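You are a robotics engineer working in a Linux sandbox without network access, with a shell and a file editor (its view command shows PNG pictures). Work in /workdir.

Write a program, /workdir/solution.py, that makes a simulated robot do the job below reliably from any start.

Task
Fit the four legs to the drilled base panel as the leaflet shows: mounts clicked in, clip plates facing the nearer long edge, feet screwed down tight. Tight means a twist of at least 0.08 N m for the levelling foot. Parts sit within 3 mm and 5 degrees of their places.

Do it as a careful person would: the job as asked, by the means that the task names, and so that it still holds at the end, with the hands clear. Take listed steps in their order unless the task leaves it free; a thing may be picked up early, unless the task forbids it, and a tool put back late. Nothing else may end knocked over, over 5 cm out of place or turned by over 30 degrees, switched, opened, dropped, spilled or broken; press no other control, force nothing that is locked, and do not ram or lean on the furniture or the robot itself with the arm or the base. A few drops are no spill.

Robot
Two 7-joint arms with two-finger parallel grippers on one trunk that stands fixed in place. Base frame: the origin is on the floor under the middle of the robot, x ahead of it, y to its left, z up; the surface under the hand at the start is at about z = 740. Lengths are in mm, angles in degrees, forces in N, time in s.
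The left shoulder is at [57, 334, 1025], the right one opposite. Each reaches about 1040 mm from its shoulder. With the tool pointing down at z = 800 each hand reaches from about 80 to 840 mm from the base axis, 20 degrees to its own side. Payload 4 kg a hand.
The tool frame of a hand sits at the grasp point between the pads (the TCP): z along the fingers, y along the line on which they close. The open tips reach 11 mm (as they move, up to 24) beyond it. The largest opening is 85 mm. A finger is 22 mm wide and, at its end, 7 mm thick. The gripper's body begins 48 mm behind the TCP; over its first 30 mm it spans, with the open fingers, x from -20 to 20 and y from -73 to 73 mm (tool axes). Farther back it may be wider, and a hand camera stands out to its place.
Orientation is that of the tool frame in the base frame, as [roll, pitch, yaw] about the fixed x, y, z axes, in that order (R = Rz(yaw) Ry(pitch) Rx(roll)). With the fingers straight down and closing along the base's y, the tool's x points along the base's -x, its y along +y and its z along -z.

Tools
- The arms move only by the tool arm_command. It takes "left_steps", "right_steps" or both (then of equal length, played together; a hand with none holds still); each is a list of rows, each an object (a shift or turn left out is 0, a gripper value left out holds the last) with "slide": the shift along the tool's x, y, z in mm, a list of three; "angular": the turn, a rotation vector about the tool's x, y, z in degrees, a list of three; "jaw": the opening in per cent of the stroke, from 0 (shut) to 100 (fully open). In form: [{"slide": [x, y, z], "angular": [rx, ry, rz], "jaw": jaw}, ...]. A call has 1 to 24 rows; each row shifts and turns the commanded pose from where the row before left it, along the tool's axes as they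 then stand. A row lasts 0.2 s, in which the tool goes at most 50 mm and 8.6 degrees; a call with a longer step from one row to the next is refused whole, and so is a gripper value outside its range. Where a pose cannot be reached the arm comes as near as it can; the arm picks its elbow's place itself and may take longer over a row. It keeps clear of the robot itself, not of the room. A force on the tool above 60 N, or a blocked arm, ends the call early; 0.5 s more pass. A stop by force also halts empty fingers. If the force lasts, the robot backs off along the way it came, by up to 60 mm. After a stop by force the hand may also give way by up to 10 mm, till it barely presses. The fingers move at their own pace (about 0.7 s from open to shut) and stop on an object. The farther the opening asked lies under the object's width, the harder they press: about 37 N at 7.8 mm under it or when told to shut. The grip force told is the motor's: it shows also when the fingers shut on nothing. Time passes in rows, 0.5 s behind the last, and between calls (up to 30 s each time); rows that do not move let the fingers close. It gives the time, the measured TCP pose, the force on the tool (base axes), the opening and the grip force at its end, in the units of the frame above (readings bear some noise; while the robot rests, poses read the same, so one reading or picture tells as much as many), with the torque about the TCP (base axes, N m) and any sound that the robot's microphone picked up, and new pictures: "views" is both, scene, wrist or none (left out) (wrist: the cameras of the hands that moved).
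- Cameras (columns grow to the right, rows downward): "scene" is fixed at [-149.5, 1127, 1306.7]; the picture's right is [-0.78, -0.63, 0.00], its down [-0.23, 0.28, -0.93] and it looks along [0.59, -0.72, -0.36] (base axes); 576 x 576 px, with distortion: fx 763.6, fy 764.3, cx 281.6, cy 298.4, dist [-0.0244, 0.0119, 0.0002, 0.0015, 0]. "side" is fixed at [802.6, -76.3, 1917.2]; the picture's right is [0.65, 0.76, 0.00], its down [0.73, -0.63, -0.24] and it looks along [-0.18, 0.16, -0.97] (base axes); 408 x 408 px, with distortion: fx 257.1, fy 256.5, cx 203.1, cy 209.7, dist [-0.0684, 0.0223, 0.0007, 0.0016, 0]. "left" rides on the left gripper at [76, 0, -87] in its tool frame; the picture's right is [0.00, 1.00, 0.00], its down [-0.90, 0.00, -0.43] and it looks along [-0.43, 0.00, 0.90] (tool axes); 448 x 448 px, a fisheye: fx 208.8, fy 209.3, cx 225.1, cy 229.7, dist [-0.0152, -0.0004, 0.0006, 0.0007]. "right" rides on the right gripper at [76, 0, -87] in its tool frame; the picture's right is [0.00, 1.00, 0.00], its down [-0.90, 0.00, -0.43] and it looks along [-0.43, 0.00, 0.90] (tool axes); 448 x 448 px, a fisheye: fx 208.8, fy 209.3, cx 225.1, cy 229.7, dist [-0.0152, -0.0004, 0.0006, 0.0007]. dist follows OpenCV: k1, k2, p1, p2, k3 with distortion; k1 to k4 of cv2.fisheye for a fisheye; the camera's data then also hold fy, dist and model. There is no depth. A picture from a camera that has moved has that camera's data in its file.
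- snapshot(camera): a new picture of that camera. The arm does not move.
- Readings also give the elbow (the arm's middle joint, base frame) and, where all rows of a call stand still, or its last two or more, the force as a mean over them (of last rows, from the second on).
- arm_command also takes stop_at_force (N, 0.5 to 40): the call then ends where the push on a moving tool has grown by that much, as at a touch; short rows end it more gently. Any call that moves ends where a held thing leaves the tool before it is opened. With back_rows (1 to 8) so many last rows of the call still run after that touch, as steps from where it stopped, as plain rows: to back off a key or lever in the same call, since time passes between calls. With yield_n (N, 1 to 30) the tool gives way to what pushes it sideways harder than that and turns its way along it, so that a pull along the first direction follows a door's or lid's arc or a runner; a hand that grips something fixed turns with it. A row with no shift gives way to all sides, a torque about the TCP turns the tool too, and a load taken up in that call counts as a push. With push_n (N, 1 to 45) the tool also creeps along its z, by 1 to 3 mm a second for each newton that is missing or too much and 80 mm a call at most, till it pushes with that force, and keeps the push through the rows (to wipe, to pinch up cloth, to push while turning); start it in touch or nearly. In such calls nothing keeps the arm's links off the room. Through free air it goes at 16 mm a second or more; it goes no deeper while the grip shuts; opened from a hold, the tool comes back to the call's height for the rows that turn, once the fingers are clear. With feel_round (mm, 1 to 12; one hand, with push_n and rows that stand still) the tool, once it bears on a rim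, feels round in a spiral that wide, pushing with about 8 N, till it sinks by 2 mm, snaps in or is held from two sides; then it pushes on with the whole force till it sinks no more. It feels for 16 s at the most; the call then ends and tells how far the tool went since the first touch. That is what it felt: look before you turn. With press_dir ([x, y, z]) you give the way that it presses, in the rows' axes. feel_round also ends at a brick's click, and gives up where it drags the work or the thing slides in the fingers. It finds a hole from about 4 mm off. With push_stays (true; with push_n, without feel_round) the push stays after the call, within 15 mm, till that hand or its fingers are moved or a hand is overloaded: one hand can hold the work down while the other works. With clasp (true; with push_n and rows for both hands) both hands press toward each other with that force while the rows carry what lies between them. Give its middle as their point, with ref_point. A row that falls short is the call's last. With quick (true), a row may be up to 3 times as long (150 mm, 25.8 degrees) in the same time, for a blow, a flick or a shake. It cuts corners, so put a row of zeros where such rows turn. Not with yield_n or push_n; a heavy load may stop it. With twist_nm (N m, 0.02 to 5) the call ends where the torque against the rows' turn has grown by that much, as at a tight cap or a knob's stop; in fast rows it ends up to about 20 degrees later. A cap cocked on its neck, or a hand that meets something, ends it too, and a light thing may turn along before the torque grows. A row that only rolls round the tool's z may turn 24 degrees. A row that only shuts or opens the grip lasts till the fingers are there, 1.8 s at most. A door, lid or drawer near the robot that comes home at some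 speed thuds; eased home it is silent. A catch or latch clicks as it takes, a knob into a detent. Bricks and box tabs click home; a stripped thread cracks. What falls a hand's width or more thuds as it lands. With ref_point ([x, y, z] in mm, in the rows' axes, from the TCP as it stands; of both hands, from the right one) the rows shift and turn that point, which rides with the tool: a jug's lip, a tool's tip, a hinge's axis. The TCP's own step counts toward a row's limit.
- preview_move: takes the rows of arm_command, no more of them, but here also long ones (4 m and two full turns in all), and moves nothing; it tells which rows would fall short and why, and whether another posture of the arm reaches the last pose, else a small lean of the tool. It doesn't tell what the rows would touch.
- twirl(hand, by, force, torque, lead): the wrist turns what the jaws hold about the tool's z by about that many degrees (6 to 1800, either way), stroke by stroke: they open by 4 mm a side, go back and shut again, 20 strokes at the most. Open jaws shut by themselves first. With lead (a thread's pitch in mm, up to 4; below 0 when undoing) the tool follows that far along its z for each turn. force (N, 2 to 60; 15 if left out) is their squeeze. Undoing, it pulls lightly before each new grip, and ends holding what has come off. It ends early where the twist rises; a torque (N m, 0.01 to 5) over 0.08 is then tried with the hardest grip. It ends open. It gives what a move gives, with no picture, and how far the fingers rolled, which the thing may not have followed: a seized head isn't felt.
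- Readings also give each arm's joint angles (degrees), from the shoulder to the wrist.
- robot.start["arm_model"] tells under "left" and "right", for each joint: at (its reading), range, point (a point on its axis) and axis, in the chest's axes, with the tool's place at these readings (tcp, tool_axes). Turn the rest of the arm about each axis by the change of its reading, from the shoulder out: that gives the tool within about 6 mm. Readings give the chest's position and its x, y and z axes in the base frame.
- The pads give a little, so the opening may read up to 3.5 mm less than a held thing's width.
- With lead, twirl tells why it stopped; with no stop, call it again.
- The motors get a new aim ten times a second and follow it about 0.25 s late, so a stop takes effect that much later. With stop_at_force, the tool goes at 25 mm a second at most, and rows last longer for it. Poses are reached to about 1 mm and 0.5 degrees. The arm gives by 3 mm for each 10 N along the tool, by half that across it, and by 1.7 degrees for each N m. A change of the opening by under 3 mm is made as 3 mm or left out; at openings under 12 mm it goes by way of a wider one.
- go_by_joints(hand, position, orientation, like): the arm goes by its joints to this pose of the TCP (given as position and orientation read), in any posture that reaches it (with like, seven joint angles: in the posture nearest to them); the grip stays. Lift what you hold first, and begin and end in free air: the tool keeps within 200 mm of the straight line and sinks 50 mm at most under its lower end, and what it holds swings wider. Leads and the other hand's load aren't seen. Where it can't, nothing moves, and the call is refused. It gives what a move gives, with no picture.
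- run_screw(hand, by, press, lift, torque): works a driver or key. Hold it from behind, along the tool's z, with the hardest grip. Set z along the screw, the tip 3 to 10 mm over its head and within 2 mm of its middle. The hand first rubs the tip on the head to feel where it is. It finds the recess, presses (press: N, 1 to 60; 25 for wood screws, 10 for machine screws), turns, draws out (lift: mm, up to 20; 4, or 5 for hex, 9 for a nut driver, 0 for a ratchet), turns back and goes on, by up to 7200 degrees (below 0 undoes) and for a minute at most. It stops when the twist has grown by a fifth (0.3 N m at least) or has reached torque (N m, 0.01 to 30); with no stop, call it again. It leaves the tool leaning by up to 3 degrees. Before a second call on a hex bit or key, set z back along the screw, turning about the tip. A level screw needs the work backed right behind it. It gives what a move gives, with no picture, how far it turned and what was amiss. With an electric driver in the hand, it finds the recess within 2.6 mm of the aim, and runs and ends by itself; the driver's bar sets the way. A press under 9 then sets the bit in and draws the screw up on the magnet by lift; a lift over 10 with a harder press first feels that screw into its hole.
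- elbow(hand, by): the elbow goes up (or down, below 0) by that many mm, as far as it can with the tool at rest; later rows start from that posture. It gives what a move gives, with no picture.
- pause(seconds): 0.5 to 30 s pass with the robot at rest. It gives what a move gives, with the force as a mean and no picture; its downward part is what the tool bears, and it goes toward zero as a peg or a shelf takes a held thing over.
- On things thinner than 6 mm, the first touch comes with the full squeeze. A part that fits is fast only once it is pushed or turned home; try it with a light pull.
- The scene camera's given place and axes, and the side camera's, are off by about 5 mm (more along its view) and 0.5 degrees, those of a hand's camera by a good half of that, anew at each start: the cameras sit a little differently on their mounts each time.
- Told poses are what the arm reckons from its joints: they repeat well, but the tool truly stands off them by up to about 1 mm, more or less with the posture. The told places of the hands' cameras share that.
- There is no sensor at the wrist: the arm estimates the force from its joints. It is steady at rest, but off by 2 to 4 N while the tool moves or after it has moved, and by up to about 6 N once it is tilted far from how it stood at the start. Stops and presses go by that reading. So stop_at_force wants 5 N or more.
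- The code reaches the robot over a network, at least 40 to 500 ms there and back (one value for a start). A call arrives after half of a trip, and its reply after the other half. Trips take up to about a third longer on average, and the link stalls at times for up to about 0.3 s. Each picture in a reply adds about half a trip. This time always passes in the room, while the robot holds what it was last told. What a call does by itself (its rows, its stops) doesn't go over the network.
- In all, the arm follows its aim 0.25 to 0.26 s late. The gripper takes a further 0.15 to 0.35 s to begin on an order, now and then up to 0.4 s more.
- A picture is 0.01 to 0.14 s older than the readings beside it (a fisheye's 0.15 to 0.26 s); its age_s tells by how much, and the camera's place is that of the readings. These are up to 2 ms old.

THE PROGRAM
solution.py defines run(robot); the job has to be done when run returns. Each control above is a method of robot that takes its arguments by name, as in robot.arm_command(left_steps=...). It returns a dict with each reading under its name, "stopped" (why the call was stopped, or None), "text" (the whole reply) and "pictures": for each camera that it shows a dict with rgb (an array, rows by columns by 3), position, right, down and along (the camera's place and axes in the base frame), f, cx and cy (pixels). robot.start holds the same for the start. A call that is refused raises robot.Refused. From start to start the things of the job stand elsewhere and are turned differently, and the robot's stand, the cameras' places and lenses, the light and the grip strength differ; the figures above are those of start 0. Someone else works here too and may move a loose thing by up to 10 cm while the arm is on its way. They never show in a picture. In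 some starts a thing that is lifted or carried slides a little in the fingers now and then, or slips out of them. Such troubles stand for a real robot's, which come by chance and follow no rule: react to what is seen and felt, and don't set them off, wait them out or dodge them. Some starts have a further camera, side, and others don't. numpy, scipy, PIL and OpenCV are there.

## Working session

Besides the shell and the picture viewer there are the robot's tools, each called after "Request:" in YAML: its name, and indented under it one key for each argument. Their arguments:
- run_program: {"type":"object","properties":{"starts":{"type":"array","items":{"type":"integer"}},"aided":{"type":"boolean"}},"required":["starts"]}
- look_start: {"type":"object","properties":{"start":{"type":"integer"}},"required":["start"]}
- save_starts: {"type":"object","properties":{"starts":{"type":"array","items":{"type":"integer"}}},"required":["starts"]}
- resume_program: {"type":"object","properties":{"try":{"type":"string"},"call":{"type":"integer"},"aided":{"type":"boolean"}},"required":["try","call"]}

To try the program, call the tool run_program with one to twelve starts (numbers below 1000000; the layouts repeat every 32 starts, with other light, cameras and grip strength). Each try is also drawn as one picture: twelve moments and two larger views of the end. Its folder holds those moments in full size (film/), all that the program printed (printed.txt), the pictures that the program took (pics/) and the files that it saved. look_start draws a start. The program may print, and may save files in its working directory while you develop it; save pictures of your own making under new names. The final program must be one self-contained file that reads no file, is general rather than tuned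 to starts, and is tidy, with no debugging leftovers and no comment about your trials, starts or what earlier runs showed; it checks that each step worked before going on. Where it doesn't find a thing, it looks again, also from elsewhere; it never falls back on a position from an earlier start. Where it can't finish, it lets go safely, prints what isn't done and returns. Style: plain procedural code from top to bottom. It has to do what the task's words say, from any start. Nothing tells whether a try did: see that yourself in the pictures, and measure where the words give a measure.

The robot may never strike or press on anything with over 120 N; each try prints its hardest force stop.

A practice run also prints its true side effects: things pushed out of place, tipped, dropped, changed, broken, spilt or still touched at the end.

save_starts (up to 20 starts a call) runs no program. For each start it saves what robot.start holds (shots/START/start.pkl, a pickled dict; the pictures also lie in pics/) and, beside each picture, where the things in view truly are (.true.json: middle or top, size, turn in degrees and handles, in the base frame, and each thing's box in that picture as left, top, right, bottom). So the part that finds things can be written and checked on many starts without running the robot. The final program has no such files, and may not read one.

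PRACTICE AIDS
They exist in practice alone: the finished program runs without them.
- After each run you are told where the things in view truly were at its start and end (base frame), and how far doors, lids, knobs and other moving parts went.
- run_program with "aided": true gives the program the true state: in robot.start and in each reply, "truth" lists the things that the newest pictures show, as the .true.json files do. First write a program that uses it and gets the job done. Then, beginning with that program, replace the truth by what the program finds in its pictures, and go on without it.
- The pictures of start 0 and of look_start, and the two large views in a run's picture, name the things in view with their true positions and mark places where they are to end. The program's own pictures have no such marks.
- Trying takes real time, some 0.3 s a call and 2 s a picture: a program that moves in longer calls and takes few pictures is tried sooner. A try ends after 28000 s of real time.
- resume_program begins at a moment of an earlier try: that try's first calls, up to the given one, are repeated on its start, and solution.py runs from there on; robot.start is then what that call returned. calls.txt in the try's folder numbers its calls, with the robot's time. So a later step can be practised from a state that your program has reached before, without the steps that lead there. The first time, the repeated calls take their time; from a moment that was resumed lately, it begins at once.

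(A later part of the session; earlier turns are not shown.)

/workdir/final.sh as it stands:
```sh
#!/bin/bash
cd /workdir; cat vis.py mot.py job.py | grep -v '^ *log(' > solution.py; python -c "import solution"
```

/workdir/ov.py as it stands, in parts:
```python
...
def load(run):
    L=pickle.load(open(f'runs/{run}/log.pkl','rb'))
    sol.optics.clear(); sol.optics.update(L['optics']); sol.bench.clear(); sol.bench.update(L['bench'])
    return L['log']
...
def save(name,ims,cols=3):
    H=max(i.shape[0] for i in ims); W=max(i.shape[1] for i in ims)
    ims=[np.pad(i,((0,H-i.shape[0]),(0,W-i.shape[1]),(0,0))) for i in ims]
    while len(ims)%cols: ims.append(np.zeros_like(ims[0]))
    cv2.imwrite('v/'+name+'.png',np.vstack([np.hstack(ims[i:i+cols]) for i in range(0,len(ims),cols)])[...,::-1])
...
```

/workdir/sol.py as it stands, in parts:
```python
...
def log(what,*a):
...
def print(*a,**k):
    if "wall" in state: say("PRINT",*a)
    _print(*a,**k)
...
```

Request:
resume_program:
  try: "041_start1026"
  call: 394

```text
start 1026: the program ran to its end; ended at 1293 s after 16 calls; force stops 0; side effects: none; picture: runs/056_start1026/film.png
truly, at the start (base frame, mm): leg tube middle [660.0, 507.0, 782.0], turned 149.0 degrees; kickboard clip middle [456.0, 440.0, 748.0], turned -111.0 degrees; leg tube middle [782.0, -408.0, 782.0], turned 125.0 degrees; kickboard clip middle [472.0, -388.0, 748.0], turned -100.0 degrees; leg tube middle [644.0, 279.0, 782.0], turned 101.0 degrees; kickboard clip middle [576.0, 410.0, 748.0], turned 50.0 degrees; leg tube middle [790.0, -269.0, 782.0], turned 169.0 degrees; kickboard clip middle [573.0, -362.0, 748.0], turned 88.0 degrees; leg mount middle [469.0, 337.0, 757.0], turned 177.0 degrees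; levelling foot middle [797.0, 553.0, 755.0], turned -71.0 degrees; leg mount middle [467.0, -262.0, 757.0], turned -39.0 degrees; levelling foot middle [513.0, -473.0, 755.0], turned 150.0 degrees; leg mount middle [577.0, 311.0, 757.0], turned -94.0 degrees; levelling foot middle [710.0, 418.0, 755.0], turned -122.0 degrees; leg mount middle [571.0, -249.0, 757.0], turned -65.0 degrees; levelling foot middle [691.0, -246.0, 755.0], turned 17.0 degrees
truly, at the end (base frame, mm): leg tube middle [692.0, 180.0, 804.0], turned 88.0 degrees; kickboard clip middle [510.0, 180.0, 789.0], turned -88.0 degrees; leg tube middle [517.0, -130.0, 804.0], turned -91.0 degrees; kickboard clip middle [511.0, -130.0, 789.0], turned -90.0 degrees; leg tube middle [516.0, 180.0, 804.0], turned -2.0 degrees; kickboard clip middle [699.0, 180.0, 789.0], turned 90.0 degrees; leg tube middle [693.0, -130.0, 804.0], turned 178.0 degrees; kickboard clip middle [699.0, -130.0, 789.0], turned 90.0 degrees; leg mount middle [692.0, 180.0, 764.0], turned -90.0 degrees; levelling foot middle [692.0, 180.0, 845.0], turned 6.0 degrees; leg mount middle [693.0, -130.0, 764.0], turned -90.0 degrees; levelling foot middle [517.0, -130.0, 845.0], turned 126.0 degrees; leg mount middle [516.0, 180.0, 764.0], turned 90.0 degrees; levelling foot middle [516.0, 180.0, 845.0], turned -80.0 degrees; leg mount middle [517.0, -130.0, 764.0], turned -90.0 degrees; levelling foot middle [693.0, -130.0, 845.0], turned -4.0 degrees
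1271.9 [692.9, -130.6, 870.2] [-179.0, 0.3, -40.5] [1.1, 1.4, -0.4] [-0.56, 0.13, 0.11] 54.0 17.2 None
1273.5 [693.8, -130.5, 869.9] [-179.0, 0.0, -40.6] [-1.0, -0.1, 11.8] [-0.61, 0.33, 0.04] 54.0 17.4 None
1274.8 [693.8, -130.9, 869.9] [-178.7, 0.2, -41.4] [-0.4, -0.6, 9.6] [-0.42, 0.39, -0.05] 54.0 17.2 None
1276.2 [693.7, -130.3, 869.9] [-179.0, 0.0, -42.3] [0.5, -0.7, 9.2] [-0.24, 0.35, -0.01] 54.0 17.7 None
1277.5 [693.5, -130.3, 869.9] [-178.9, -0.3, -43.2] [-0.8, -1.4, 9.0] [-0.41, 0.32, 0.08] 54.0 17.3 None
1278.9 [693.6, -130.8, 869.8] [-178.8, 0.0, -44.1] [-1.8, -1.2, 9.6] [-0.26, 0.59, 0.09] 54.0 17.5 None
1280.2 [693.5, -130.4, 869.7] [-178.9, 0.1, -45.1] [-2.1, -1.3, 9.9] [-0.17, 0.42, 0.15] 54.0 17.2 None
1281.6 [693.6, -130.4, 869.6] [-178.8, 0.1, -46.2] [-2.2, -1.2, 10.8] [-0.24, 0.33, 0.08] 54.0 17.5 None
1282.9 [693.8, -130.4, 869.6] [-178.9, 0.3, -47.0] [-0.8, -0.2, 10.5] [-0.4, 0.24, 0.16] 54.0 17.8 None
1284.3 [693.5, -130.3, 869.6] [-178.7, 0.0, -47.8] [-1.9, -0.7, 9.8] [-0.37, 0.39, 0.16] 54.0 17.2 None
1285.6 [693.7, -130.3, 869.5] [-178.8, 0.0, -49.0] [-1.2, -1.1, 9.0] [-0.47, 0.5, 0.12] 54.0 18.1 None
1287.0 [694.0, -129.9, 869.4] [-178.9, 0.3, -49.9] [-1.0, -1.8, 10.4] [-0.53, 0.48, 0.11] 54.0 17.5 None
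1288.3 [693.9, -129.9, 869.1] [-178.8, 0.0, -50.7] [-1.6, -1.4, 9.8] [-0.41, 0.33, 0.37] 54.0 17.8 None
True
1290.3 [693.8, -129.7, 869.4] [-178.8, -0.1, -50.8] [0.1, -0.3, -0.5] [-0.35, 0.36, 0.02] 66.0 0.0 None
1291.9 [693.3, -130.5, 906.1] [-179.1, 0.4, -51.3] [1.5, -0.2, -0.9] [-0.13, 0.39, -0.01] 66.0 0.1 None
1293.2 [693.3, -130.4, 905.9] [-179.1, 0.4, -51.3] [1.5, -0.5, -0.9] [-0.1, 0.39, -0.01] 84.8 0.0 None
```

```bash
cd /workdir && cp old/v30/solution_final.py solution.py
```

```text
(no output)
```

```bash
cd /workdir && ./final.sh && mkdir -p old/v31 && cp vis.py mot.py job.py old/v31/ && cp solution.py old/v31/solution_final.py && md5sum solution.py && diff old/v30/solution_final.py solution.py; awk 'length>128' solution.py | wc -l; grep -c "log(" solution.py
```

```text
8e4e09fc2b26e19c10f6f30a2834fb90  solution.py
1364,1365c1364,1365
<     """Turns the foot on degree by degree, so as not to wedge the tube in its mount; tells whether the wrist has felt
<     well over the twist that counts as tight."""
---
>     """Holds the leg down and turns the foot on degree by degree, so as not to wedge the tube in its mount; tells
>     whether the wrist has felt well over the twist that counts as tight."""
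1366a1367
>     press(robot, hand, 10, [{}] * 4)
1369c1370
<         play(robot, hand, [{"angular": [0, 0, 1]}, {}, {}])
---
>         press(robot, hand, 10, [{"angular": [0, 0, 1]}, {}, {}])
0
1
```

Request:
run_program:
  starts: [1036,1037,1038,1039,1040,1041,1042,1043,1044,1045,1046,1047]

```text
start 1036: the program ran to its end; ended at 1261 s after 430 calls; force stops 0; side effects: none; picture: runs/057_start1036/film.png
truly, at the start (base frame, mm): leg tube middle [575.0, 395.0, 782.0], turned 94.0 degrees; kickboard clip middle [461.0, 403.0, 748.0], turned -115.0 degrees; leg tube middle [578.0, -361.0, 782.0], turned -154.0 degrees; kickboard clip middle [469.0, -376.0, 748.0], turned 76.0 degrees; leg tube middle [624.0, 300.0, 782.0], turned -56.0 degrees; kickboard clip middle [701.0, 386.0, 748.0], turned -60.0 degrees; leg tube middle [690.0, -452.0, 782.0], turned 12.0 degrees; kickboard clip middle [621.0, -262.0, 748.0], turned 34.0 degrees; leg mount middle [516.0, 311.0, 757.0], turned -15.0 degrees; levelling foot middle [511.0, 498.0, 755.0], turned -9.0 degrees; leg mount middle [513.0, -283.0, 757.0], turned -95.0 degrees; levelling foot middle [868.0, -262.0, 755.0], turned -92.0 degrees; leg mount middle [807.0, 380.0, 757.0], turned 97.0 degrees; levelling foot middle [703.0, 517.0, 755.0], turned 150.0 degrees; leg mount middle [825.0, -418.0, 757.0], turned -136.0 degrees; levelling foot middle [763.0, -287.0, 755.0], turned -96.0 degrees
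truly, at the end (base frame, mm): leg tube middle [517.0, 180.0, 804.0], turned -1.0 degrees; kickboard clip middle [511.0, 180.0, 789.0], turned -92.0 degrees; leg tube middle [517.0, -130.0, 804.0], turned -2.0 degrees; kickboard clip middle [700.0, -130.0, 789.0], turned 90.0 degrees; leg tube middle [693.0, 180.0, 804.0], turned -91.0 degrees; kickboard clip middle [700.0, 180.0, 789.0], turned 89.0 degrees; leg tube middle [693.0, -130.0, 804.0], turned 88.0 degrees; kickboard clip middle [511.0, -130.0, 789.0], turned -90.0 degrees; leg mount middle [693.0, 180.0, 764.0], turned 90.0 degrees; levelling foot middle [517.0, 180.0, 845.0], turned 26.0 degrees; leg mount middle [693.0, -130.0, 764.0], turned -90.0 degrees; levelling foot middle [693.0, -130.0, 845.0], turned 113.0 degrees; leg mount middle [517.0, 180.0, 764.0], turned -90.0 degrees; levelling foot middle [693.0, 180.0, 845.0], turned -132.0 degrees; leg mount middle [517.0, -130.0, 764.0], turned 90.0 degrees; levelling foot middle [517.0, -130.0, 845.0], turned -166.0 degrees
All four legs are fitted.

start 1037: the program ran to its end; ended at 1340 s after 463 calls; force stops 0; side effects: none; picture: runs/057_start1037/film.png
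truly, at the start (base frame, mm): leg tube middle [458.0, 626.0, 782.0], turned 171.0 degrees; kickboard clip middle [482.0, 552.0, 748.0], turned -91.0 degrees; leg tube middle [468.0, -339.0, 782.0], turned 115.0 degrees; kickboard clip middle [484.0, -260.0, 748.0], turned -72.0 degrees; leg tube middle [584.0, 397.0, 782.0], turned -165.0 degrees; kickboard clip middle [571.0, 485.0, 748.0], turned 84.0 degrees; leg tube middle [664.0, -334.0, 782.0], turned -116.0 degrees; kickboard clip middle [630.0, -271.0, 748.0], turned 90.0 degrees; leg mount middle [485.0, 435.0, 757.0], turned 46.0 degrees; levelling foot middle [663.0, 395.0, 755.0], turned -111.0 degrees; leg mount middle [476.0, -169.0, 757.0], turned 22.0 degrees; levelling foot middle [722.0, -157.0, 755.0], turned -156.0 degrees; leg mount middle [775.0, 520.0, 757.0], turned -123.0 degrees; levelling foot middle [761.0, 417.0, 755.0], turned -148.0 degrees; leg mount middle [590.0, -194.0, 757.0], turned 11.0 degrees; levelling foot middle [847.0, -184.0, 755.0], turned 132.0 degrees
truly, at the end (base frame, mm): leg tube middle [517.0, 280.0, 804.0], turned -2.0 degrees; kickboard clip middle [511.0, 280.0, 789.0], turned -89.0 degrees; leg tube middle [517.0, -30.0, 804.0], turned -92.0 degrees; kickboard clip middle [511.0, -30.0, 789.0], turned -90.0 degrees; leg tube middle [693.0, 280.0, 804.0], turned 178.0 degrees; kickboard clip middle [699.0, 280.0, 789.0], turned 90.0 degrees; leg tube middle [693.0, -30.0, 804.0], turned -91.0 degrees; kickboard clip middle [699.0, -30.0, 789.0], turned 90.0 degrees; leg mount middle [693.0, 280.0, 764.0], turned 90.0 degrees; levelling foot middle [517.0, 280.0, 845.0], turned -143.0 degrees; leg mount middle [517.0, -30.0, 764.0], turned -90.0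 degrees; levelling foot middle [517.0, -30.0, 845.0], turned -159.0 degrees; leg mount middle [517.0, 280.0, 764.0], turned -90.0 degrees; levelling foot middle [693.0, 280.0, 845.0], turned -76.0 degrees; leg mount middle [693.0, -30.0, 764.0], turned -90.0 degrees; levelling foot middle [693.0, -30.0, 845.0], turned 33.0 degrees
far right leg, mount: the fingers met something on the way to the mount
All four legs are fitted.

start 1038: the program ran to its end; ended at 1474 s after 453 calls; force stops 0; side effects: none; picture: runs/057_start1038/film.png
truly, at the start (base frame, mm): leg tube middle [426.0, 206.0, 782.0], turned -156.0 degrees; kickboard clip middle [517.0, 610.0, 748.0], turned -176.0 degrees; leg tube middle [800.0, -368.0, 782.0], turned 96.0 degrees; kickboard clip middle [461.0, -312.0, 748.0], turned -87.0 degrees; leg tube middle [855.0, 514.0, 782.0], turned -29.0 degrees; kickboard clip middle [559.0, 518.0, 748.0], turned -166.0 degrees; leg tube middle [570.0, -128.0, 782.0], turned 59.0 degrees; kickboard clip middle [617.0, -246.0, 748.0], turned 94.0 degrees; leg mount middle [475.0, 465.0, 757.0], turned -101.0 degrees; levelling foot middle [721.0, 431.0, 755.0], turned 1.0 degrees; leg mount middle [450.0, -171.0, 757.0], turned -88.0 degrees; levelling foot middle [648.0, -364.0, 755.0], turned -170.0 degrees; leg mount middle [558.0, 428.0, 757.0], turned -105.0 degrees; levelling foot middle [628.0, 613.0, 755.0], turned 87.0 degrees; leg mount middle [554.0, -361.0, 757.0], turned -175.0 degrees; levelling foot middle [822.0, -180.0, 755.0], turned -65.0 degrees
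truly, at the end (base frame, mm): leg tube middle [517.0, 280.0, 804.0], turned 88.0 degrees; kickboard clip middle [511.0, 280.0, 789.0], turned -89.0 degrees; leg tube middle [693.0, -30.0, 804.0], turned 88.0 degrees; kickboard clip middle [511.0, -30.0, 789.0], turned -90.0 degrees; leg tube middle [693.0, 280.0, 804.0], turned -91.0 degrees; kickboard clip middle [700.0, 280.0, 789.0], turned 89.0 degrees; leg tube middle [517.0, -30.0, 804.0], turned 178.0 degrees; kickboard clip middle [699.0, -30.0, 789.0], turned 89.0 degrees; leg mount middle [693.0, 280.0, 764.0], turned -90.0 degrees; levelling foot middle [693.0, 280.0, 845.0], turned 67.0 degrees; leg mount middle [693.0, -30.0, 764.0], turned -90.0 degrees; levelling foot middle [517.0, -30.0, 845.0], turned 141.0 degrees; leg mount middle [517.0, 280.0, 764.0], turned 90.0 degrees; levelling foot middle [517.0, 280.0, 845.0], turned 132.0 degrees; leg mount middle [517.0, -30.0, 764.0], turned 90.0 degrees; levelling foot middle [693.0, -30.0, 845.0], turned 155.0 degrees
All four legs are fitted.

start 1039: the program ran to its end; ended at 1255 s after 440 calls; force stops 0; side effects: none; picture: runs/057_start1039/film.png
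truly, at the start (base frame, mm): leg tube middle [426.0, 176.0, 782.0], turned -31.0 degrees; kickboard clip middle [477.0, 505.0, 748.0], turned -8.0 degrees; leg tube middle [533.0, -447.0, 782.0], turned 170.0 degrees; kickboard clip middle [471.0, -349.0, 748.0], turned -83.0 degrees; leg tube middle [758.0, 404.0, 782.0], turned 121.0 degrees; kickboard clip middle [526.0, 417.0, 748.0], turned 82.0 degrees; leg tube middle [734.0, -231.0, 782.0], turned 167.0 degrees; kickboard clip middle [607.0, -383.0, 748.0], turned 78.0 degrees; leg mount middle [474.0, 329.0, 757.0], turned -131.0 degrees; levelling foot middle [726.0, 325.0, 755.0], turned -37.0 degrees; leg mount middle [488.0, -256.0, 757.0], turned -91.0 degrees; levelling foot middle [713.0, -419.0, 755.0], turned 58.0 degrees; leg mount middle [609.0, 313.0, 757.0], turned -99.0 degrees; levelling foot middle [651.0, 555.0, 755.0], turned -157.0 degrees; leg mount middle [642.0, -275.0, 757.0], turned -16.0 degrees; levelling foot middle [840.0, -335.0, 755.0], turned 20.0 degrees
truly, at the end (base frame, mm): leg tube middle [518.0, 180.0, 804.0], turned 178.0 degrees; kickboard clip middle [700.0, 179.0, 789.0], turned 89.0 degrees; leg tube middle [517.0, -130.0, 804.0], turned -92.0 degrees; kickboard clip middle [511.0, -130.0, 789.0], turned -90.0 degrees; leg tube middle [694.0, 180.0, 804.0], turned -2.0 degrees; kickboard clip middle [511.0, 180.0, 789.0], turned -89.0 degrees; leg tube middle [693.0, -130.0, 804.0], turned -92.0 degrees; kickboard clip middle [700.0, -131.0, 789.0], turned 90.0 degrees; leg mount middle [694.0, 180.0, 764.0], turned -90.0 degrees; levelling foot middle [694.0, 180.0, 845.0], turned 11.0 degrees; leg mount middle [517.0, -130.0, 764.0], turned 90.0 degrees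; levelling foot middle [517.0, -130.0, 845.0], turned -13.0 degrees; leg mount middle [518.0, 180.0, 764.0], turned 90.0 degrees; levelling foot middle [518.0, 180.0, 845.0], turned -116.0 degrees; leg mount middle [693.0, -130.0, 764.0], turned -90.0 degrees; levelling foot middle [693.0, -130.0, 845.0], turned -107.0 degrees
All four legs are fitted.

start 1040: the program ran to its end; ended at 1439 s after 463 calls; force stops 0; side effects: none; picture: runs/057_start1040/film.png
truly, at the start (base frame, mm): leg tube middle [635.0, 274.0, 782.0], turned 82.0 degrees; kickboard clip middle [491.0, 339.0, 748.0], turned -72.0 degrees; leg tube middle [738.0, -409.0, 782.0], turned -147.0 degrees; kickboard clip middle [449.0, -412.0, 748.0], turned -79.0 degrees; leg tube middle [640.0, 384.0, 782.0], turned 3.0 degrees; kickboard clip middle [576.0, 359.0, 748.0], turned 81.0 degrees; leg tube middle [605.0, -487.0, 782.0], turned 19.0 degrees; kickboard clip middle [654.0, -318.0, 748.0], turned 53.0 degrees; leg mount middle [489.0, 242.0, 757.0], turned 155.0 degrees; levelling foot middle [709.0, 271.0, 755.0], turned 48.0 degrees; leg mount middle [463.0, -311.0, 757.0], turned 46.0 degrees; levelling foot middle [774.0, -543.0, 755.0], turned 92.0 degrees; leg mount middle [730.0, 476.0, 757.0], turned 85.0 degrees; levelling foot middle [504.0, 465.0, 755.0], turned -121.0 degrees; leg mount middle [563.0, -302.0, 757.0], turned 162.0 degrees; levelling foot middle [878.0, -338.0, 755.0], turned 82.0 degrees
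truly, at the end (base frame, mm): leg tube middle [694.0, 130.0, 804.0], turned -2.0 degrees; kickboard clip middle [511.0, 130.0, 789.0], turned -88.0 degrees; leg tube middle [693.0, -180.0, 804.0], turned -92.0 degrees; kickboard clip middle [511.0, -180.0, 789.0], turned -91.0 degrees; leg tube middle [518.0, 130.0, 804.0], turned 178.0 degrees; kickboard clip middle [700.0, 129.0, 789.0], turned 89.0 degrees; leg tube middle [517.0, -180.0, 804.0], turned 178.0 degrees; kickboard clip middle [699.0, -181.0, 789.0], turned 90.0 degrees; leg mount middle [518.0, 130.0, 764.0], turned 90.0 degrees; levelling foot middle [694.0, 130.0, 845.0], turned -148.0 degrees; leg mount middle [693.0, -180.0, 764.0], turned -90.0 degrees; levelling foot middle [517.0, -180.0, 845.0], turned 57.0 degrees; leg mount middle [694.0, 130.0, 764.0], turned 90.0 degrees; levelling foot middle [518.0, 130.0, 845.0], turned -95.0 degrees; leg mount middle [517.0, -180.0, 764.0], turned 90.0 degrees; levelling foot middle [693.0, -180.0, 845.0], turned -69.0 degrees
All four legs are fitted.

start 1041: the program ran to its end; ended at 1466 s after 489 calls; force stops 0; side effects: none; picture: runs/057_start1041/film.png
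truly, at the start (base frame, mm): leg tube middle [686.0, 321.0, 782.0], turned -65.0 degrees; kickboard clip middle [475.0, 520.0, 748.0], turned -118.0 degrees; leg tube middle [557.0, -218.0, 782.0], turned -180.0 degrees; kickboard clip middle [497.0, -356.0, 748.0], turned -180.0 degrees; leg tube middle [747.0, 463.0, 782.0], turned 29.0 degrees; kickboard clip middle [649.0, 500.0, 748.0], turned -14.0 degrees; leg tube middle [847.0, -136.0, 782.0], turned 160.0 degrees; kickboard clip middle [578.0, -284.0, 748.0], turned 89.0 degrees; leg mount middle [460.0, 346.0, 757.0], turned -68.0 degrees; levelling foot middle [672.0, 420.0, 755.0], turned 96.0 degrees; leg mount middle [459.0, -224.0, 757.0], turned 109.0 degrees; levelling foot middle [765.0, -403.0, 755.0], turned -76.0 degrees; leg mount middle [578.0, 386.0, 757.0], turned -96.0 degrees; levelling foot middle [821.0, 548.0, 755.0], turned -46.0 degrees; leg mount middle [575.0, -379.0, 757.0], turned -175.0 degrees; levelling foot middle [786.0, -237.0, 755.0], turned -161.0 degrees
truly, at the end (base frame, mm): leg tube middle [517.0, 230.0, 804.0], turned 178.0 degrees; kickboard clip middle [511.0, 230.0, 789.0], turned -89.0 degrees; leg tube middle [518.0, -80.0, 804.0], turned -92.0 degrees; kickboard clip middle [512.0, -80.0, 789.0], turned -91.0 degrees; leg tube middle [693.0, 230.0, 804.0], turned -91.0 degrees; kickboard clip middle [700.0, 230.0, 789.0], turned 91.0 degrees; leg tube middle [694.0, -80.0, 804.0], turned 179.0 degrees; kickboard clip middle [700.0, -80.0, 789.0], turned 90.0 degrees; leg mount middle [693.0, 230.0, 764.0], turned 90.0 degrees; levelling foot middle [517.0, 230.0, 845.0], turned 153.0 degrees; leg mount middle [694.0, -80.0, 764.0], turned 90.0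 degrees; levelling foot middle [518.0, -80.0, 845.0], turned -136.0 degrees; leg mount middle [517.0, 230.0, 764.0], turned -90.0 degrees; levelling foot middle [693.0, 230.0, 845.0], turned 30.0 degrees; leg mount middle [518.0, -80.0, 764.0], turned -90.0 degrees; levelling foot middle [694.0, -80.0, 845.0], turned 76.0 degrees
far left leg, clip: the fingers did not close on the clip
All four legs are fitted.

start 1042: the program ran to its end; ended at 1508 s after 477 calls; force stops 0; side effects: none; picture: runs/057_start1042/film.png
truly, at the start (base frame, mm): leg tube middle [892.0, 363.0, 782.0], turned 95.0 degrees; kickboard clip middle [495.0, 601.0, 748.0], turned -56.0 degrees; leg tube middle [597.0, -150.0, 782.0], turned -4.0 degrees; kickboard clip middle [463.0, -308.0, 748.0], turned -118.0 degrees; leg tube middle [752.0, 438.0, 782.0], turned 110.0 degrees; kickboard clip middle [572.0, 514.0, 748.0], turned 85.0 degrees; leg tube middle [652.0, -176.0, 782.0], turned 105.0 degrees; kickboard clip middle [554.0, -272.0, 748.0], turned -107.0 degrees; leg mount middle [466.0, 458.0, 757.0], turned 121.0 degrees; levelling foot middle [866.0, 466.0, 755.0], turned 140.0 degrees; leg mount middle [480.0, -159.0, 757.0], turned -87.0 degrees; levelling foot middle [747.0, -174.0, 755.0], turned -49.0 degrees; leg mount middle [589.0, 409.0, 757.0], turned -81.0 degrees; levelling foot middle [675.0, 490.0, 755.0], turned 51.0 degrees; leg mount middle [759.0, -325.0, 757.0], turned 56.0 degrees; levelling foot middle [607.0, -377.0, 755.0], turned 47.0 degrees
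truly, at the end (base frame, mm): leg tube middle [693.0, 280.0, 804.0], turned -2.0 degrees; kickboard clip middle [511.0, 280.0, 789.0], turned -90.0 degrees; leg tube middle [693.0, -30.0, 804.0], turned -2.0 degrees; kickboard clip middle [699.0, -30.0, 789.0], turned 90.0 degrees; leg tube middle [517.0, 280.0, 804.0], turned -2.0 degrees; kickboard clip middle [700.0, 280.0, 789.0], turned 89.0 degrees; leg tube middle [517.0, -30.0, 804.0], turned -92.0 degrees; kickboard clip middle [511.0, -30.0, 789.0], turned -89.0 degrees; leg mount middle [693.0, 280.0, 764.0], turned 90.0 degrees; levelling foot middle [693.0, 280.0, 845.0], turned -157.0 degrees; leg mount middle [693.0, -30.0, 764.0], turned -90.0 degrees; levelling foot middle [693.0, -30.0, 845.0], turned 116.0 degrees; leg mount middle [517.0, 280.0, 764.0], turned 90.0 degrees; levelling foot middle [517.0, 280.0, 845.0], turned 126.0 degrees; leg mount middle [517.0, -30.0, 764.0], turned -90.0 degrees; levelling foot middle [517.0, -30.0, 845.0], turned -29.0 degrees
far right leg, clip: the fingers did not close on the clip
All four legs are fitted.

start 1043: the program ran to its end; ended at 1483 s after 471 calls; force stops 0; side effects: none; picture: runs/057_start1043/film.png
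truly, at the start (base frame, mm): leg tube middle [700.0, 355.0, 782.0], turned -46.0 degrees; kickboard clip middle [518.0, 539.0, 748.0], turned -41.0 degrees; leg tube middle [628.0, -429.0, 782.0], turned 112.0 degrees; kickboard clip middle [523.0, -388.0, 748.0], turned -145.0 degrees; leg tube middle [764.0, 366.0, 782.0], turned -107.0 degrees; kickboard clip middle [653.0, 470.0, 748.0], turned -121.0 degrees; leg tube middle [722.0, -316.0, 782.0], turned 16.0 degrees; kickboard clip middle [644.0, -330.0, 748.0], turned 88.0 degrees; leg mount middle [519.0, 366.0, 757.0], turned 42.0 degrees; levelling foot middle [606.0, 592.0, 755.0], turned -71.0 degrees; leg mount middle [493.0, -215.0, 757.0], turned 114.0 degrees; levelling foot middle [845.0, -169.0, 755.0], turned -85.0 degrees; leg mount middle [627.0, 345.0, 757.0], turned -92.0 degrees; levelling foot middle [791.0, 490.0, 755.0], turned 166.0 degrees; leg mount middle [590.0, -191.0, 757.0], turned 169.0 degrees; levelling foot middle [729.0, -197.0, 755.0], turned -158.0 degrees
truly, at the end (base frame, mm): leg tube middle [568.0, 230.0, 804.0], turned 178.0 degrees; kickboard clip middle [562.0, 230.0, 789.0], turned -89.0 degrees; leg tube middle [568.0, -80.0, 804.0], turned -92.0 degrees; kickboard clip middle [562.0, -80.0, 789.0], turned -91.0 degrees; leg tube middle [744.0, 230.0, 804.0], turned -92.0 degrees; kickboard clip middle [750.0, 230.0, 789.0], turned 89.0 degrees; leg tube middle [744.0, -80.0, 804.0], turned 0.0 degrees; kickboard clip middle [749.0, -81.0, 789.0], turned 90.0 degrees; leg mount middle [744.0, 230.0, 764.0], turned 90.0 degrees; levelling foot middle [568.0, 230.0, 845.0], turned -12.0 degrees; leg mount middle [744.0, -80.0, 764.0], turned 90.0 degrees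; levelling foot middle [744.0, -80.0, 845.0], turned 135.0 degrees; leg mount middle [568.0, 230.0, 764.0], turned 90.0 degrees; levelling foot middle [744.0, 230.0, 845.0], turned -94.0 degrees; leg mount middle [568.0, -80.0, 764.0], turned -90.0 degrees; levelling foot middle [568.0, -80.0, 845.0], turned -133.0 degrees
All four legs are fitted.

start 1044: the program ran to its end; ended at 1381 s after 486 calls; force stops 0; side effects: none; picture: runs/057_start1044/film.png
truly, at the start (base frame, mm): leg tube middle [426.0, 79.0, 782.0], turned -175.0 degrees; kickboard clip middle [501.0, 467.0, 748.0], turned -90.0 degrees; leg tube middle [611.0, -297.0, 782.0], turned 170.0 degrees; kickboard clip middle [483.0, -382.0, 748.0], turned -71.0 degrees; leg tube middle [562.0, 291.0, 782.0], turned -87.0 degrees; kickboard clip middle [639.0, 304.0, 748.0], turned 89.0 degrees; leg tube middle [761.0, -330.0, 782.0], turned -94.0 degrees; kickboard clip middle [696.0, -365.0, 748.0], turned 91.0 degrees; leg mount middle [473.0, 330.0, 757.0], turned -21.0 degrees; levelling foot middle [592.0, 526.0, 755.0], turned -160.0 degrees; leg mount middle [490.0, -280.0, 757.0], turned -100.0 degrees; levelling foot middle [684.0, -252.0, 755.0], turned -58.0 degrees; leg mount middle [869.0, 356.0, 757.0], turned 164.0 degrees; levelling foot middle [685.0, 438.0, 755.0], turned 164.0 degrees; leg mount middle [470.0, -480.0, 757.0], turned -33.0 degrees; levelling foot middle [671.0, -480.0, 755.0], turned -180.0 degrees
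truly, at the end (base frame, mm): leg tube middle [694.0, 180.0, 804.0], turned 179.0 degrees; kickboard clip middle [511.0, 180.0, 789.0], turned -88.0 degrees; leg tube middle [517.0, -130.0, 804.0], turned -92.0 degrees; kickboard clip middle [511.0, -130.0, 789.0], turned -89.0 degrees; leg tube middle [518.0, 180.0, 804.0], turned 179.0 degrees; kickboard clip middle [700.0, 180.0, 789.0], turned 91.0 degrees; leg tube middle [693.0, -130.0, 804.0], turned -92.0 degrees; kickboard clip middle [700.0, -130.0, 789.0], turned 91.0 degrees; leg mount middle [694.0, 180.0, 764.0], turned 90.0 degrees; levelling foot middle [518.0, 180.0, 845.0], turned -99.0 degrees; leg mount middle [517.0, -130.0, 764.0], turned -90.0 degrees; levelling foot middle [693.0, -130.0, 845.0], turned -76.0 degrees; leg mount middle [518.0, 180.0, 764.0], turned -90.0 degrees; levelling foot middle [694.0, 180.0, 845.0], turned -109.0 degrees; leg mount middle [693.0, -130.0, 764.0], turned -90.0 degrees; levelling foot middle [517.0, -130.0, 845.0], turned 131.0 degrees
near right leg, mount: the part slipped out of the fingers
All four legs are fitted.

start 1045: the program ran to its end; ended at 1275 s after 422 calls; force stops 0; side effects: none; picture: runs/057_start1045/film.png
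truly, at the start (base frame, mm): leg tube middle [726.0, 396.0, 782.0], turned 84.0 degrees; kickboard clip middle [500.0, 422.0, 748.0], turned -94.0 degrees; leg tube middle [552.0, -278.0, 782.0], turned 36.0 degrees; kickboard clip middle [476.0, -380.0, 748.0], turned -71.0 degrees; leg tube middle [804.0, 353.0, 782.0], turned 37.0 degrees; kickboard clip middle [719.0, 332.0, 748.0], turned 12.0 degrees; leg tube middle [819.0, -235.0, 782.0], turned 43.0 degrees; kickboard clip middle [622.0, -332.0, 748.0], turned 68.0 degrees; leg mount middle [460.0, 318.0, 757.0], turned -95.0 degrees; levelling foot middle [767.0, 495.0, 755.0], turned -91.0 degrees; leg mount middle [468.0, -284.0, 757.0], turned -80.0 degrees; levelling foot middle [653.0, -451.0, 755.0], turned 92.0 degrees; leg mount middle [586.0, 317.0, 757.0], turned 102.0 degrees; levelling foot middle [621.0, 439.0, 755.0], turned 176.0 degrees; leg mount middle [475.0, -471.0, 757.0], turned 67.0 degrees; levelling foot middle [763.0, -327.0, 755.0], turned -161.0 degrees
truly, at the end (base frame, mm): leg tube middle [517.0, 180.0, 804.0], turned -2.0 degrees; kickboard clip middle [511.0, 180.0, 789.0], turned -89.0 degrees; leg tube middle [517.0, -130.0, 804.0], turned 178.0 degrees; kickboard clip middle [511.0, -130.0, 789.0], turned -89.0 degrees; leg tube middle [693.0, 180.0, 804.0], turned -1.0 degrees; kickboard clip middle [700.0, 180.0, 789.0], turned 90.0 degrees; leg tube middle [693.0, -130.0, 804.0], turned 88.0 degrees; kickboard clip middle [700.0, -130.0, 789.0], turned 89.0 degrees; leg mount middle [517.0, 180.0, 764.0], turned 90.0 degrees; levelling foot middle [693.0, 180.0, 845.0], turned -2.0 degrees; leg mount middle [517.0, -130.0, 764.0], turned 90.0 degrees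; levelling foot middle [517.0, -130.0, 845.0], turned 20.0 degrees; leg mount middle [693.0, 180.0, 764.0], turned 90.0 degrees; levelling foot middle [517.0, 180.0, 845.0], turned -144.0 degrees; leg mount middle [693.0, -130.0, 764.0], turned 90.0 degrees; levelling foot middle [693.0, -130.0, 845.0], turned 91.0 degrees
All four legs are fitted.

start 1046: the program ran to its end; ended at 2772 s after 918 calls; force stops 0; side effects: none; picture: runs/057_start1046/film.png
truly, at the start (base frame, mm): leg tube middle [663.0, 265.0, 782.0], turned -33.0 degrees; kickboard clip middle [530.0, 387.0, 748.0], turned -78.0 degrees; leg tube middle [751.0, -386.0, 782.0], turned 152.0 degrees; kickboard clip middle [462.0, -459.0, 748.0], turned -66.0 degrees; leg tube middle [786.0, 341.0, 782.0], turned 144.0 degrees; kickboard clip middle [481.0, 271.0, 748.0], turned 131.0 degrees; leg tube middle [509.0, -526.0, 782.0], turned 174.0 degrees; kickboard clip middle [667.0, -432.0, 748.0], turned -128.0 degrees; leg mount middle [492.0, 500.0, 757.0], turned 21.0 degrees; levelling foot middle [793.0, 264.0, 755.0], turned -114.0 degrees; leg mount middle [485.0, -333.0, 757.0], turned -79.0 degrees; levelling foot middle [859.0, -354.0, 755.0], turned 104.0 degrees; leg mount middle [576.0, 252.0, 757.0], turned -7.0 degrees; levelling foot middle [688.0, 393.0, 755.0], turned 120.0 degrees; leg mount middle [692.0, -310.0, 757.0], turned -92.0 degrees; levelling foot middle [743.0, -526.0, 755.0], turned 175.0 degrees
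truly, at the end (base frame, mm): leg tube middle [516.0, 131.0, 804.0], turned -92.0 degrees; kickboard clip middle [510.0, 134.0, 789.0], turned -120.0 degrees; leg tube middle [769.0, -83.0, 757.0], turned -176.0 degrees; kickboard clip middle [509.0, -116.0, 780.0], turned 88.0 degrees; leg tube middle [570.0, -42.0, 773.0], turned -149.0 degrees; kickboard clip middle [650.0, 136.0, 767.0], turned 162.0 degrees; leg tube middle [515.0, -131.0, 785.0], turned 90.0 degrees; kickboard clip middle [765.0, -144.0, 773.0], turned -177.0 degrees; leg mount middle [692.0, 131.0, 764.0], turned 90.0 degrees; levelling foot middle [636.0, -4.0, 771.0], turned -160.0 degrees; leg mount middle [692.0, -179.0, 764.0], turned -90.0 degrees; levelling foot middle [530.0, -60.0, 771.0], turned 175.0 degrees; leg mount middle [516.0, 131.0, 764.0], turned -90.0 degrees; levelling foot middle [516.0, 131.0, 845.0], turned -168.0 degrees; leg mount middle [516.0, -179.0, 764.0], turned 90.0 degrees; levelling foot middle [743.0, -526.0, 755.0], turned 175.0 degrees
near left leg, mount: the fingers did not close on the mount
near left leg, mount: the seat for the mount was not seen
far left leg, foot: the foot slid in the fingers
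far left leg, foot: things are not where they were
far left leg, foot: things are not where they were
far left leg, foot: things are not where they were
far left leg, foot: things are not where they were
far left leg, foot: things are not where they were
far left leg, foot: things are not where they were
far left leg, foot: things are not where they were
far left leg, foot: the right arm did not get to its place
far left leg, foot: the left arm did not get to its place
far left leg, foot: things are not where they were
far left leg, foot: the seat for the foot was not seen
Not done: foot of the far left leg, foot of the near right leg, foot of the far right leg, last check of the far right leg, last check of the near right leg, last check of the far left leg, last check of the near left leg

start 1047: the program ran to its end; ended at 1383 s after 443 calls; force stops 0; side effects: none; picture: runs/057_start1047/film.png
truly, at the start (base frame, mm): leg tube middle [425.0, 227.0, 782.0], turned -130.0 degrees; kickboard clip middle [469.0, 526.0, 748.0], turned 171.0 degrees; leg tube middle [718.0, -199.0, 782.0], turned 132.0 degrees; kickboard clip middle [463.0, -291.0, 748.0], turned -96.0 degrees; leg tube middle [733.0, 410.0, 782.0], turned -140.0 degrees; kickboard clip middle [657.0, 466.0, 748.0], turned 114.0 degrees; leg tube middle [881.0, -126.0, 782.0], turned -111.0 degrees; kickboard clip middle [591.0, -281.0, 748.0], turned 117.0 degrees; leg mount middle [459.0, 424.0, 757.0], turned -53.0 degrees; levelling foot middle [742.0, 517.0, 755.0], turned 155.0 degrees; leg mount middle [462.0, -175.0, 757.0], turned 127.0 degrees; levelling foot middle [649.0, -408.0, 755.0], turned 175.0 degrees; leg mount middle [598.0, 614.0, 757.0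], turned 116.0 degrees; levelling foot middle [555.0, 419.0, 755.0], turned -145.0 degrees; leg mount middle [643.0, -152.0, 757.0], turned -74.0 degrees; levelling foot middle [693.0, -295.0, 755.0], turned -136.0 degrees
truly, at the end (base frame, mm): leg tube middle [517.0, 280.0, 804.0], turned 178.0 degrees; kickboard clip middle [511.0, 280.0, 789.0], turned -89.0 degrees; leg tube middle [517.0, -30.0, 804.0], turned -92.0 degrees; kickboard clip middle [511.0, -30.0, 789.0], turned -90.0 degrees; leg tube middle [693.0, 280.0, 804.0], turned 178.0 degrees; kickboard clip middle [700.0, 280.0, 789.0], turned 89.0 degrees; leg tube middle [693.0, -31.0, 804.0], turned -92.0 degrees; kickboard clip middle [699.0, -30.0, 789.0], turned 91.0 degrees; leg mount middle [517.0, 280.0, 764.0], turned 90.0 degrees; levelling foot middle [693.0, 280.0, 845.0], turned -70.0 degrees; leg mount middle [693.0, -30.0, 764.0], turned 90.0 degrees; levelling foot middle [693.0, -31.0, 845.0], turned 56.0 degrees; leg mount middle [693.0, 280.0, 764.0], turned 90.0 degrees; levelling foot middle [517.0, 280.0, 845.0], turned -145.0 degrees; leg mount middle [517.0, -30.0, 764.0], turned 90.0 degrees; levelling foot middle [517.0, -30.0, 845.0], turned 150.0 degrees
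All four legs are fitted.
```

```bash
cd /workdir && md5sum solution.py old/v31/solution_final.py runs/057_start1046/solution.py && grep -n "log(" solution.py | cut -c1-60; grep -n twirl runs/057_start1046/calls.txt | tr '\n' ' '; echo; python - <<'E'
import json,glob,numpy as np
from PIL import Image, ImageDraw
fs=sorted(glob.glob('runs/057_start1046/pics/*.json'),key=lambda f:int(f.split('/')[-1].split('_')[0]))
k=[i for i,f in enumerate(fs) if abs(json.load(open(f))['position'][2]-1003)<4 and i>40][0]
sel=fs[k:k+12]
W=336
im=Image.new('RGB',(W*4,W*3))
for i,f in enumerate(sel):
    j=json.load(open(f)); n=f.split('/')[-1][:-5]; print(n,np.round(j['position']))
    p=Image.open(f[:-5]+'.png').convert('RGB').resize((W,W)); ImageDraw.Draw(p).text((5,5),n,fill=(255,255,0)); im.paste(p,(W*(i%4),W*(i//4)))
im.save('a.png')
E
```

```text
8e4e09fc2b26e19c10f6f30a2834fb90  solution.py
8e4e09fc2b26e19c10f6f30a2834fb90  old/v31/solution_final.py
8e4e09fc2b26e19c10f6f30a2834fb90  runs/057_start1046/solution.py
286:        light = np.log(np.abs(sample(cam, cam["tones"], 
380:380 869.6 s twirl 381:381 923.6 s twirl 
447_left [ 436.  130. 1002.]
450_left [851. 267. 982.]
457_left [626. -34. 898.]
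463_left [630. -58. 972.]
469_left [694. 125. 976.]
478_left [695. 124. 976.]
480_left [595. -78. 894.]
488_left [ 769.  131. 1002.]
490_left [ 715.  423. 1063.]
492_left [ 728.  246. 1062.]
495_left [ 497.   -6. 1028.]
497_left [ 586.   55. 1026.]
```

View /workdir/a.png

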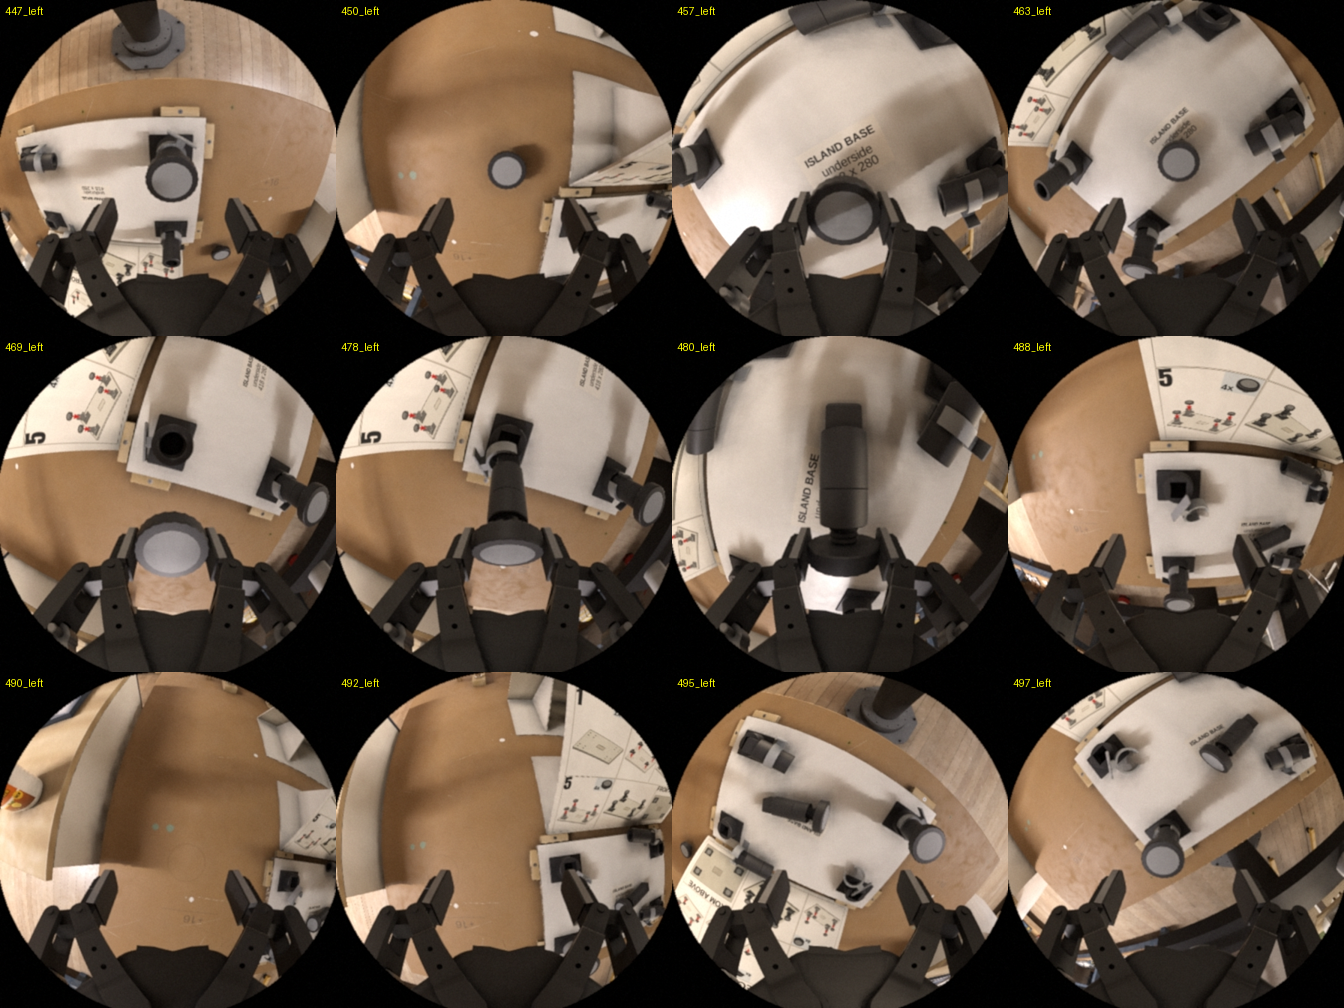

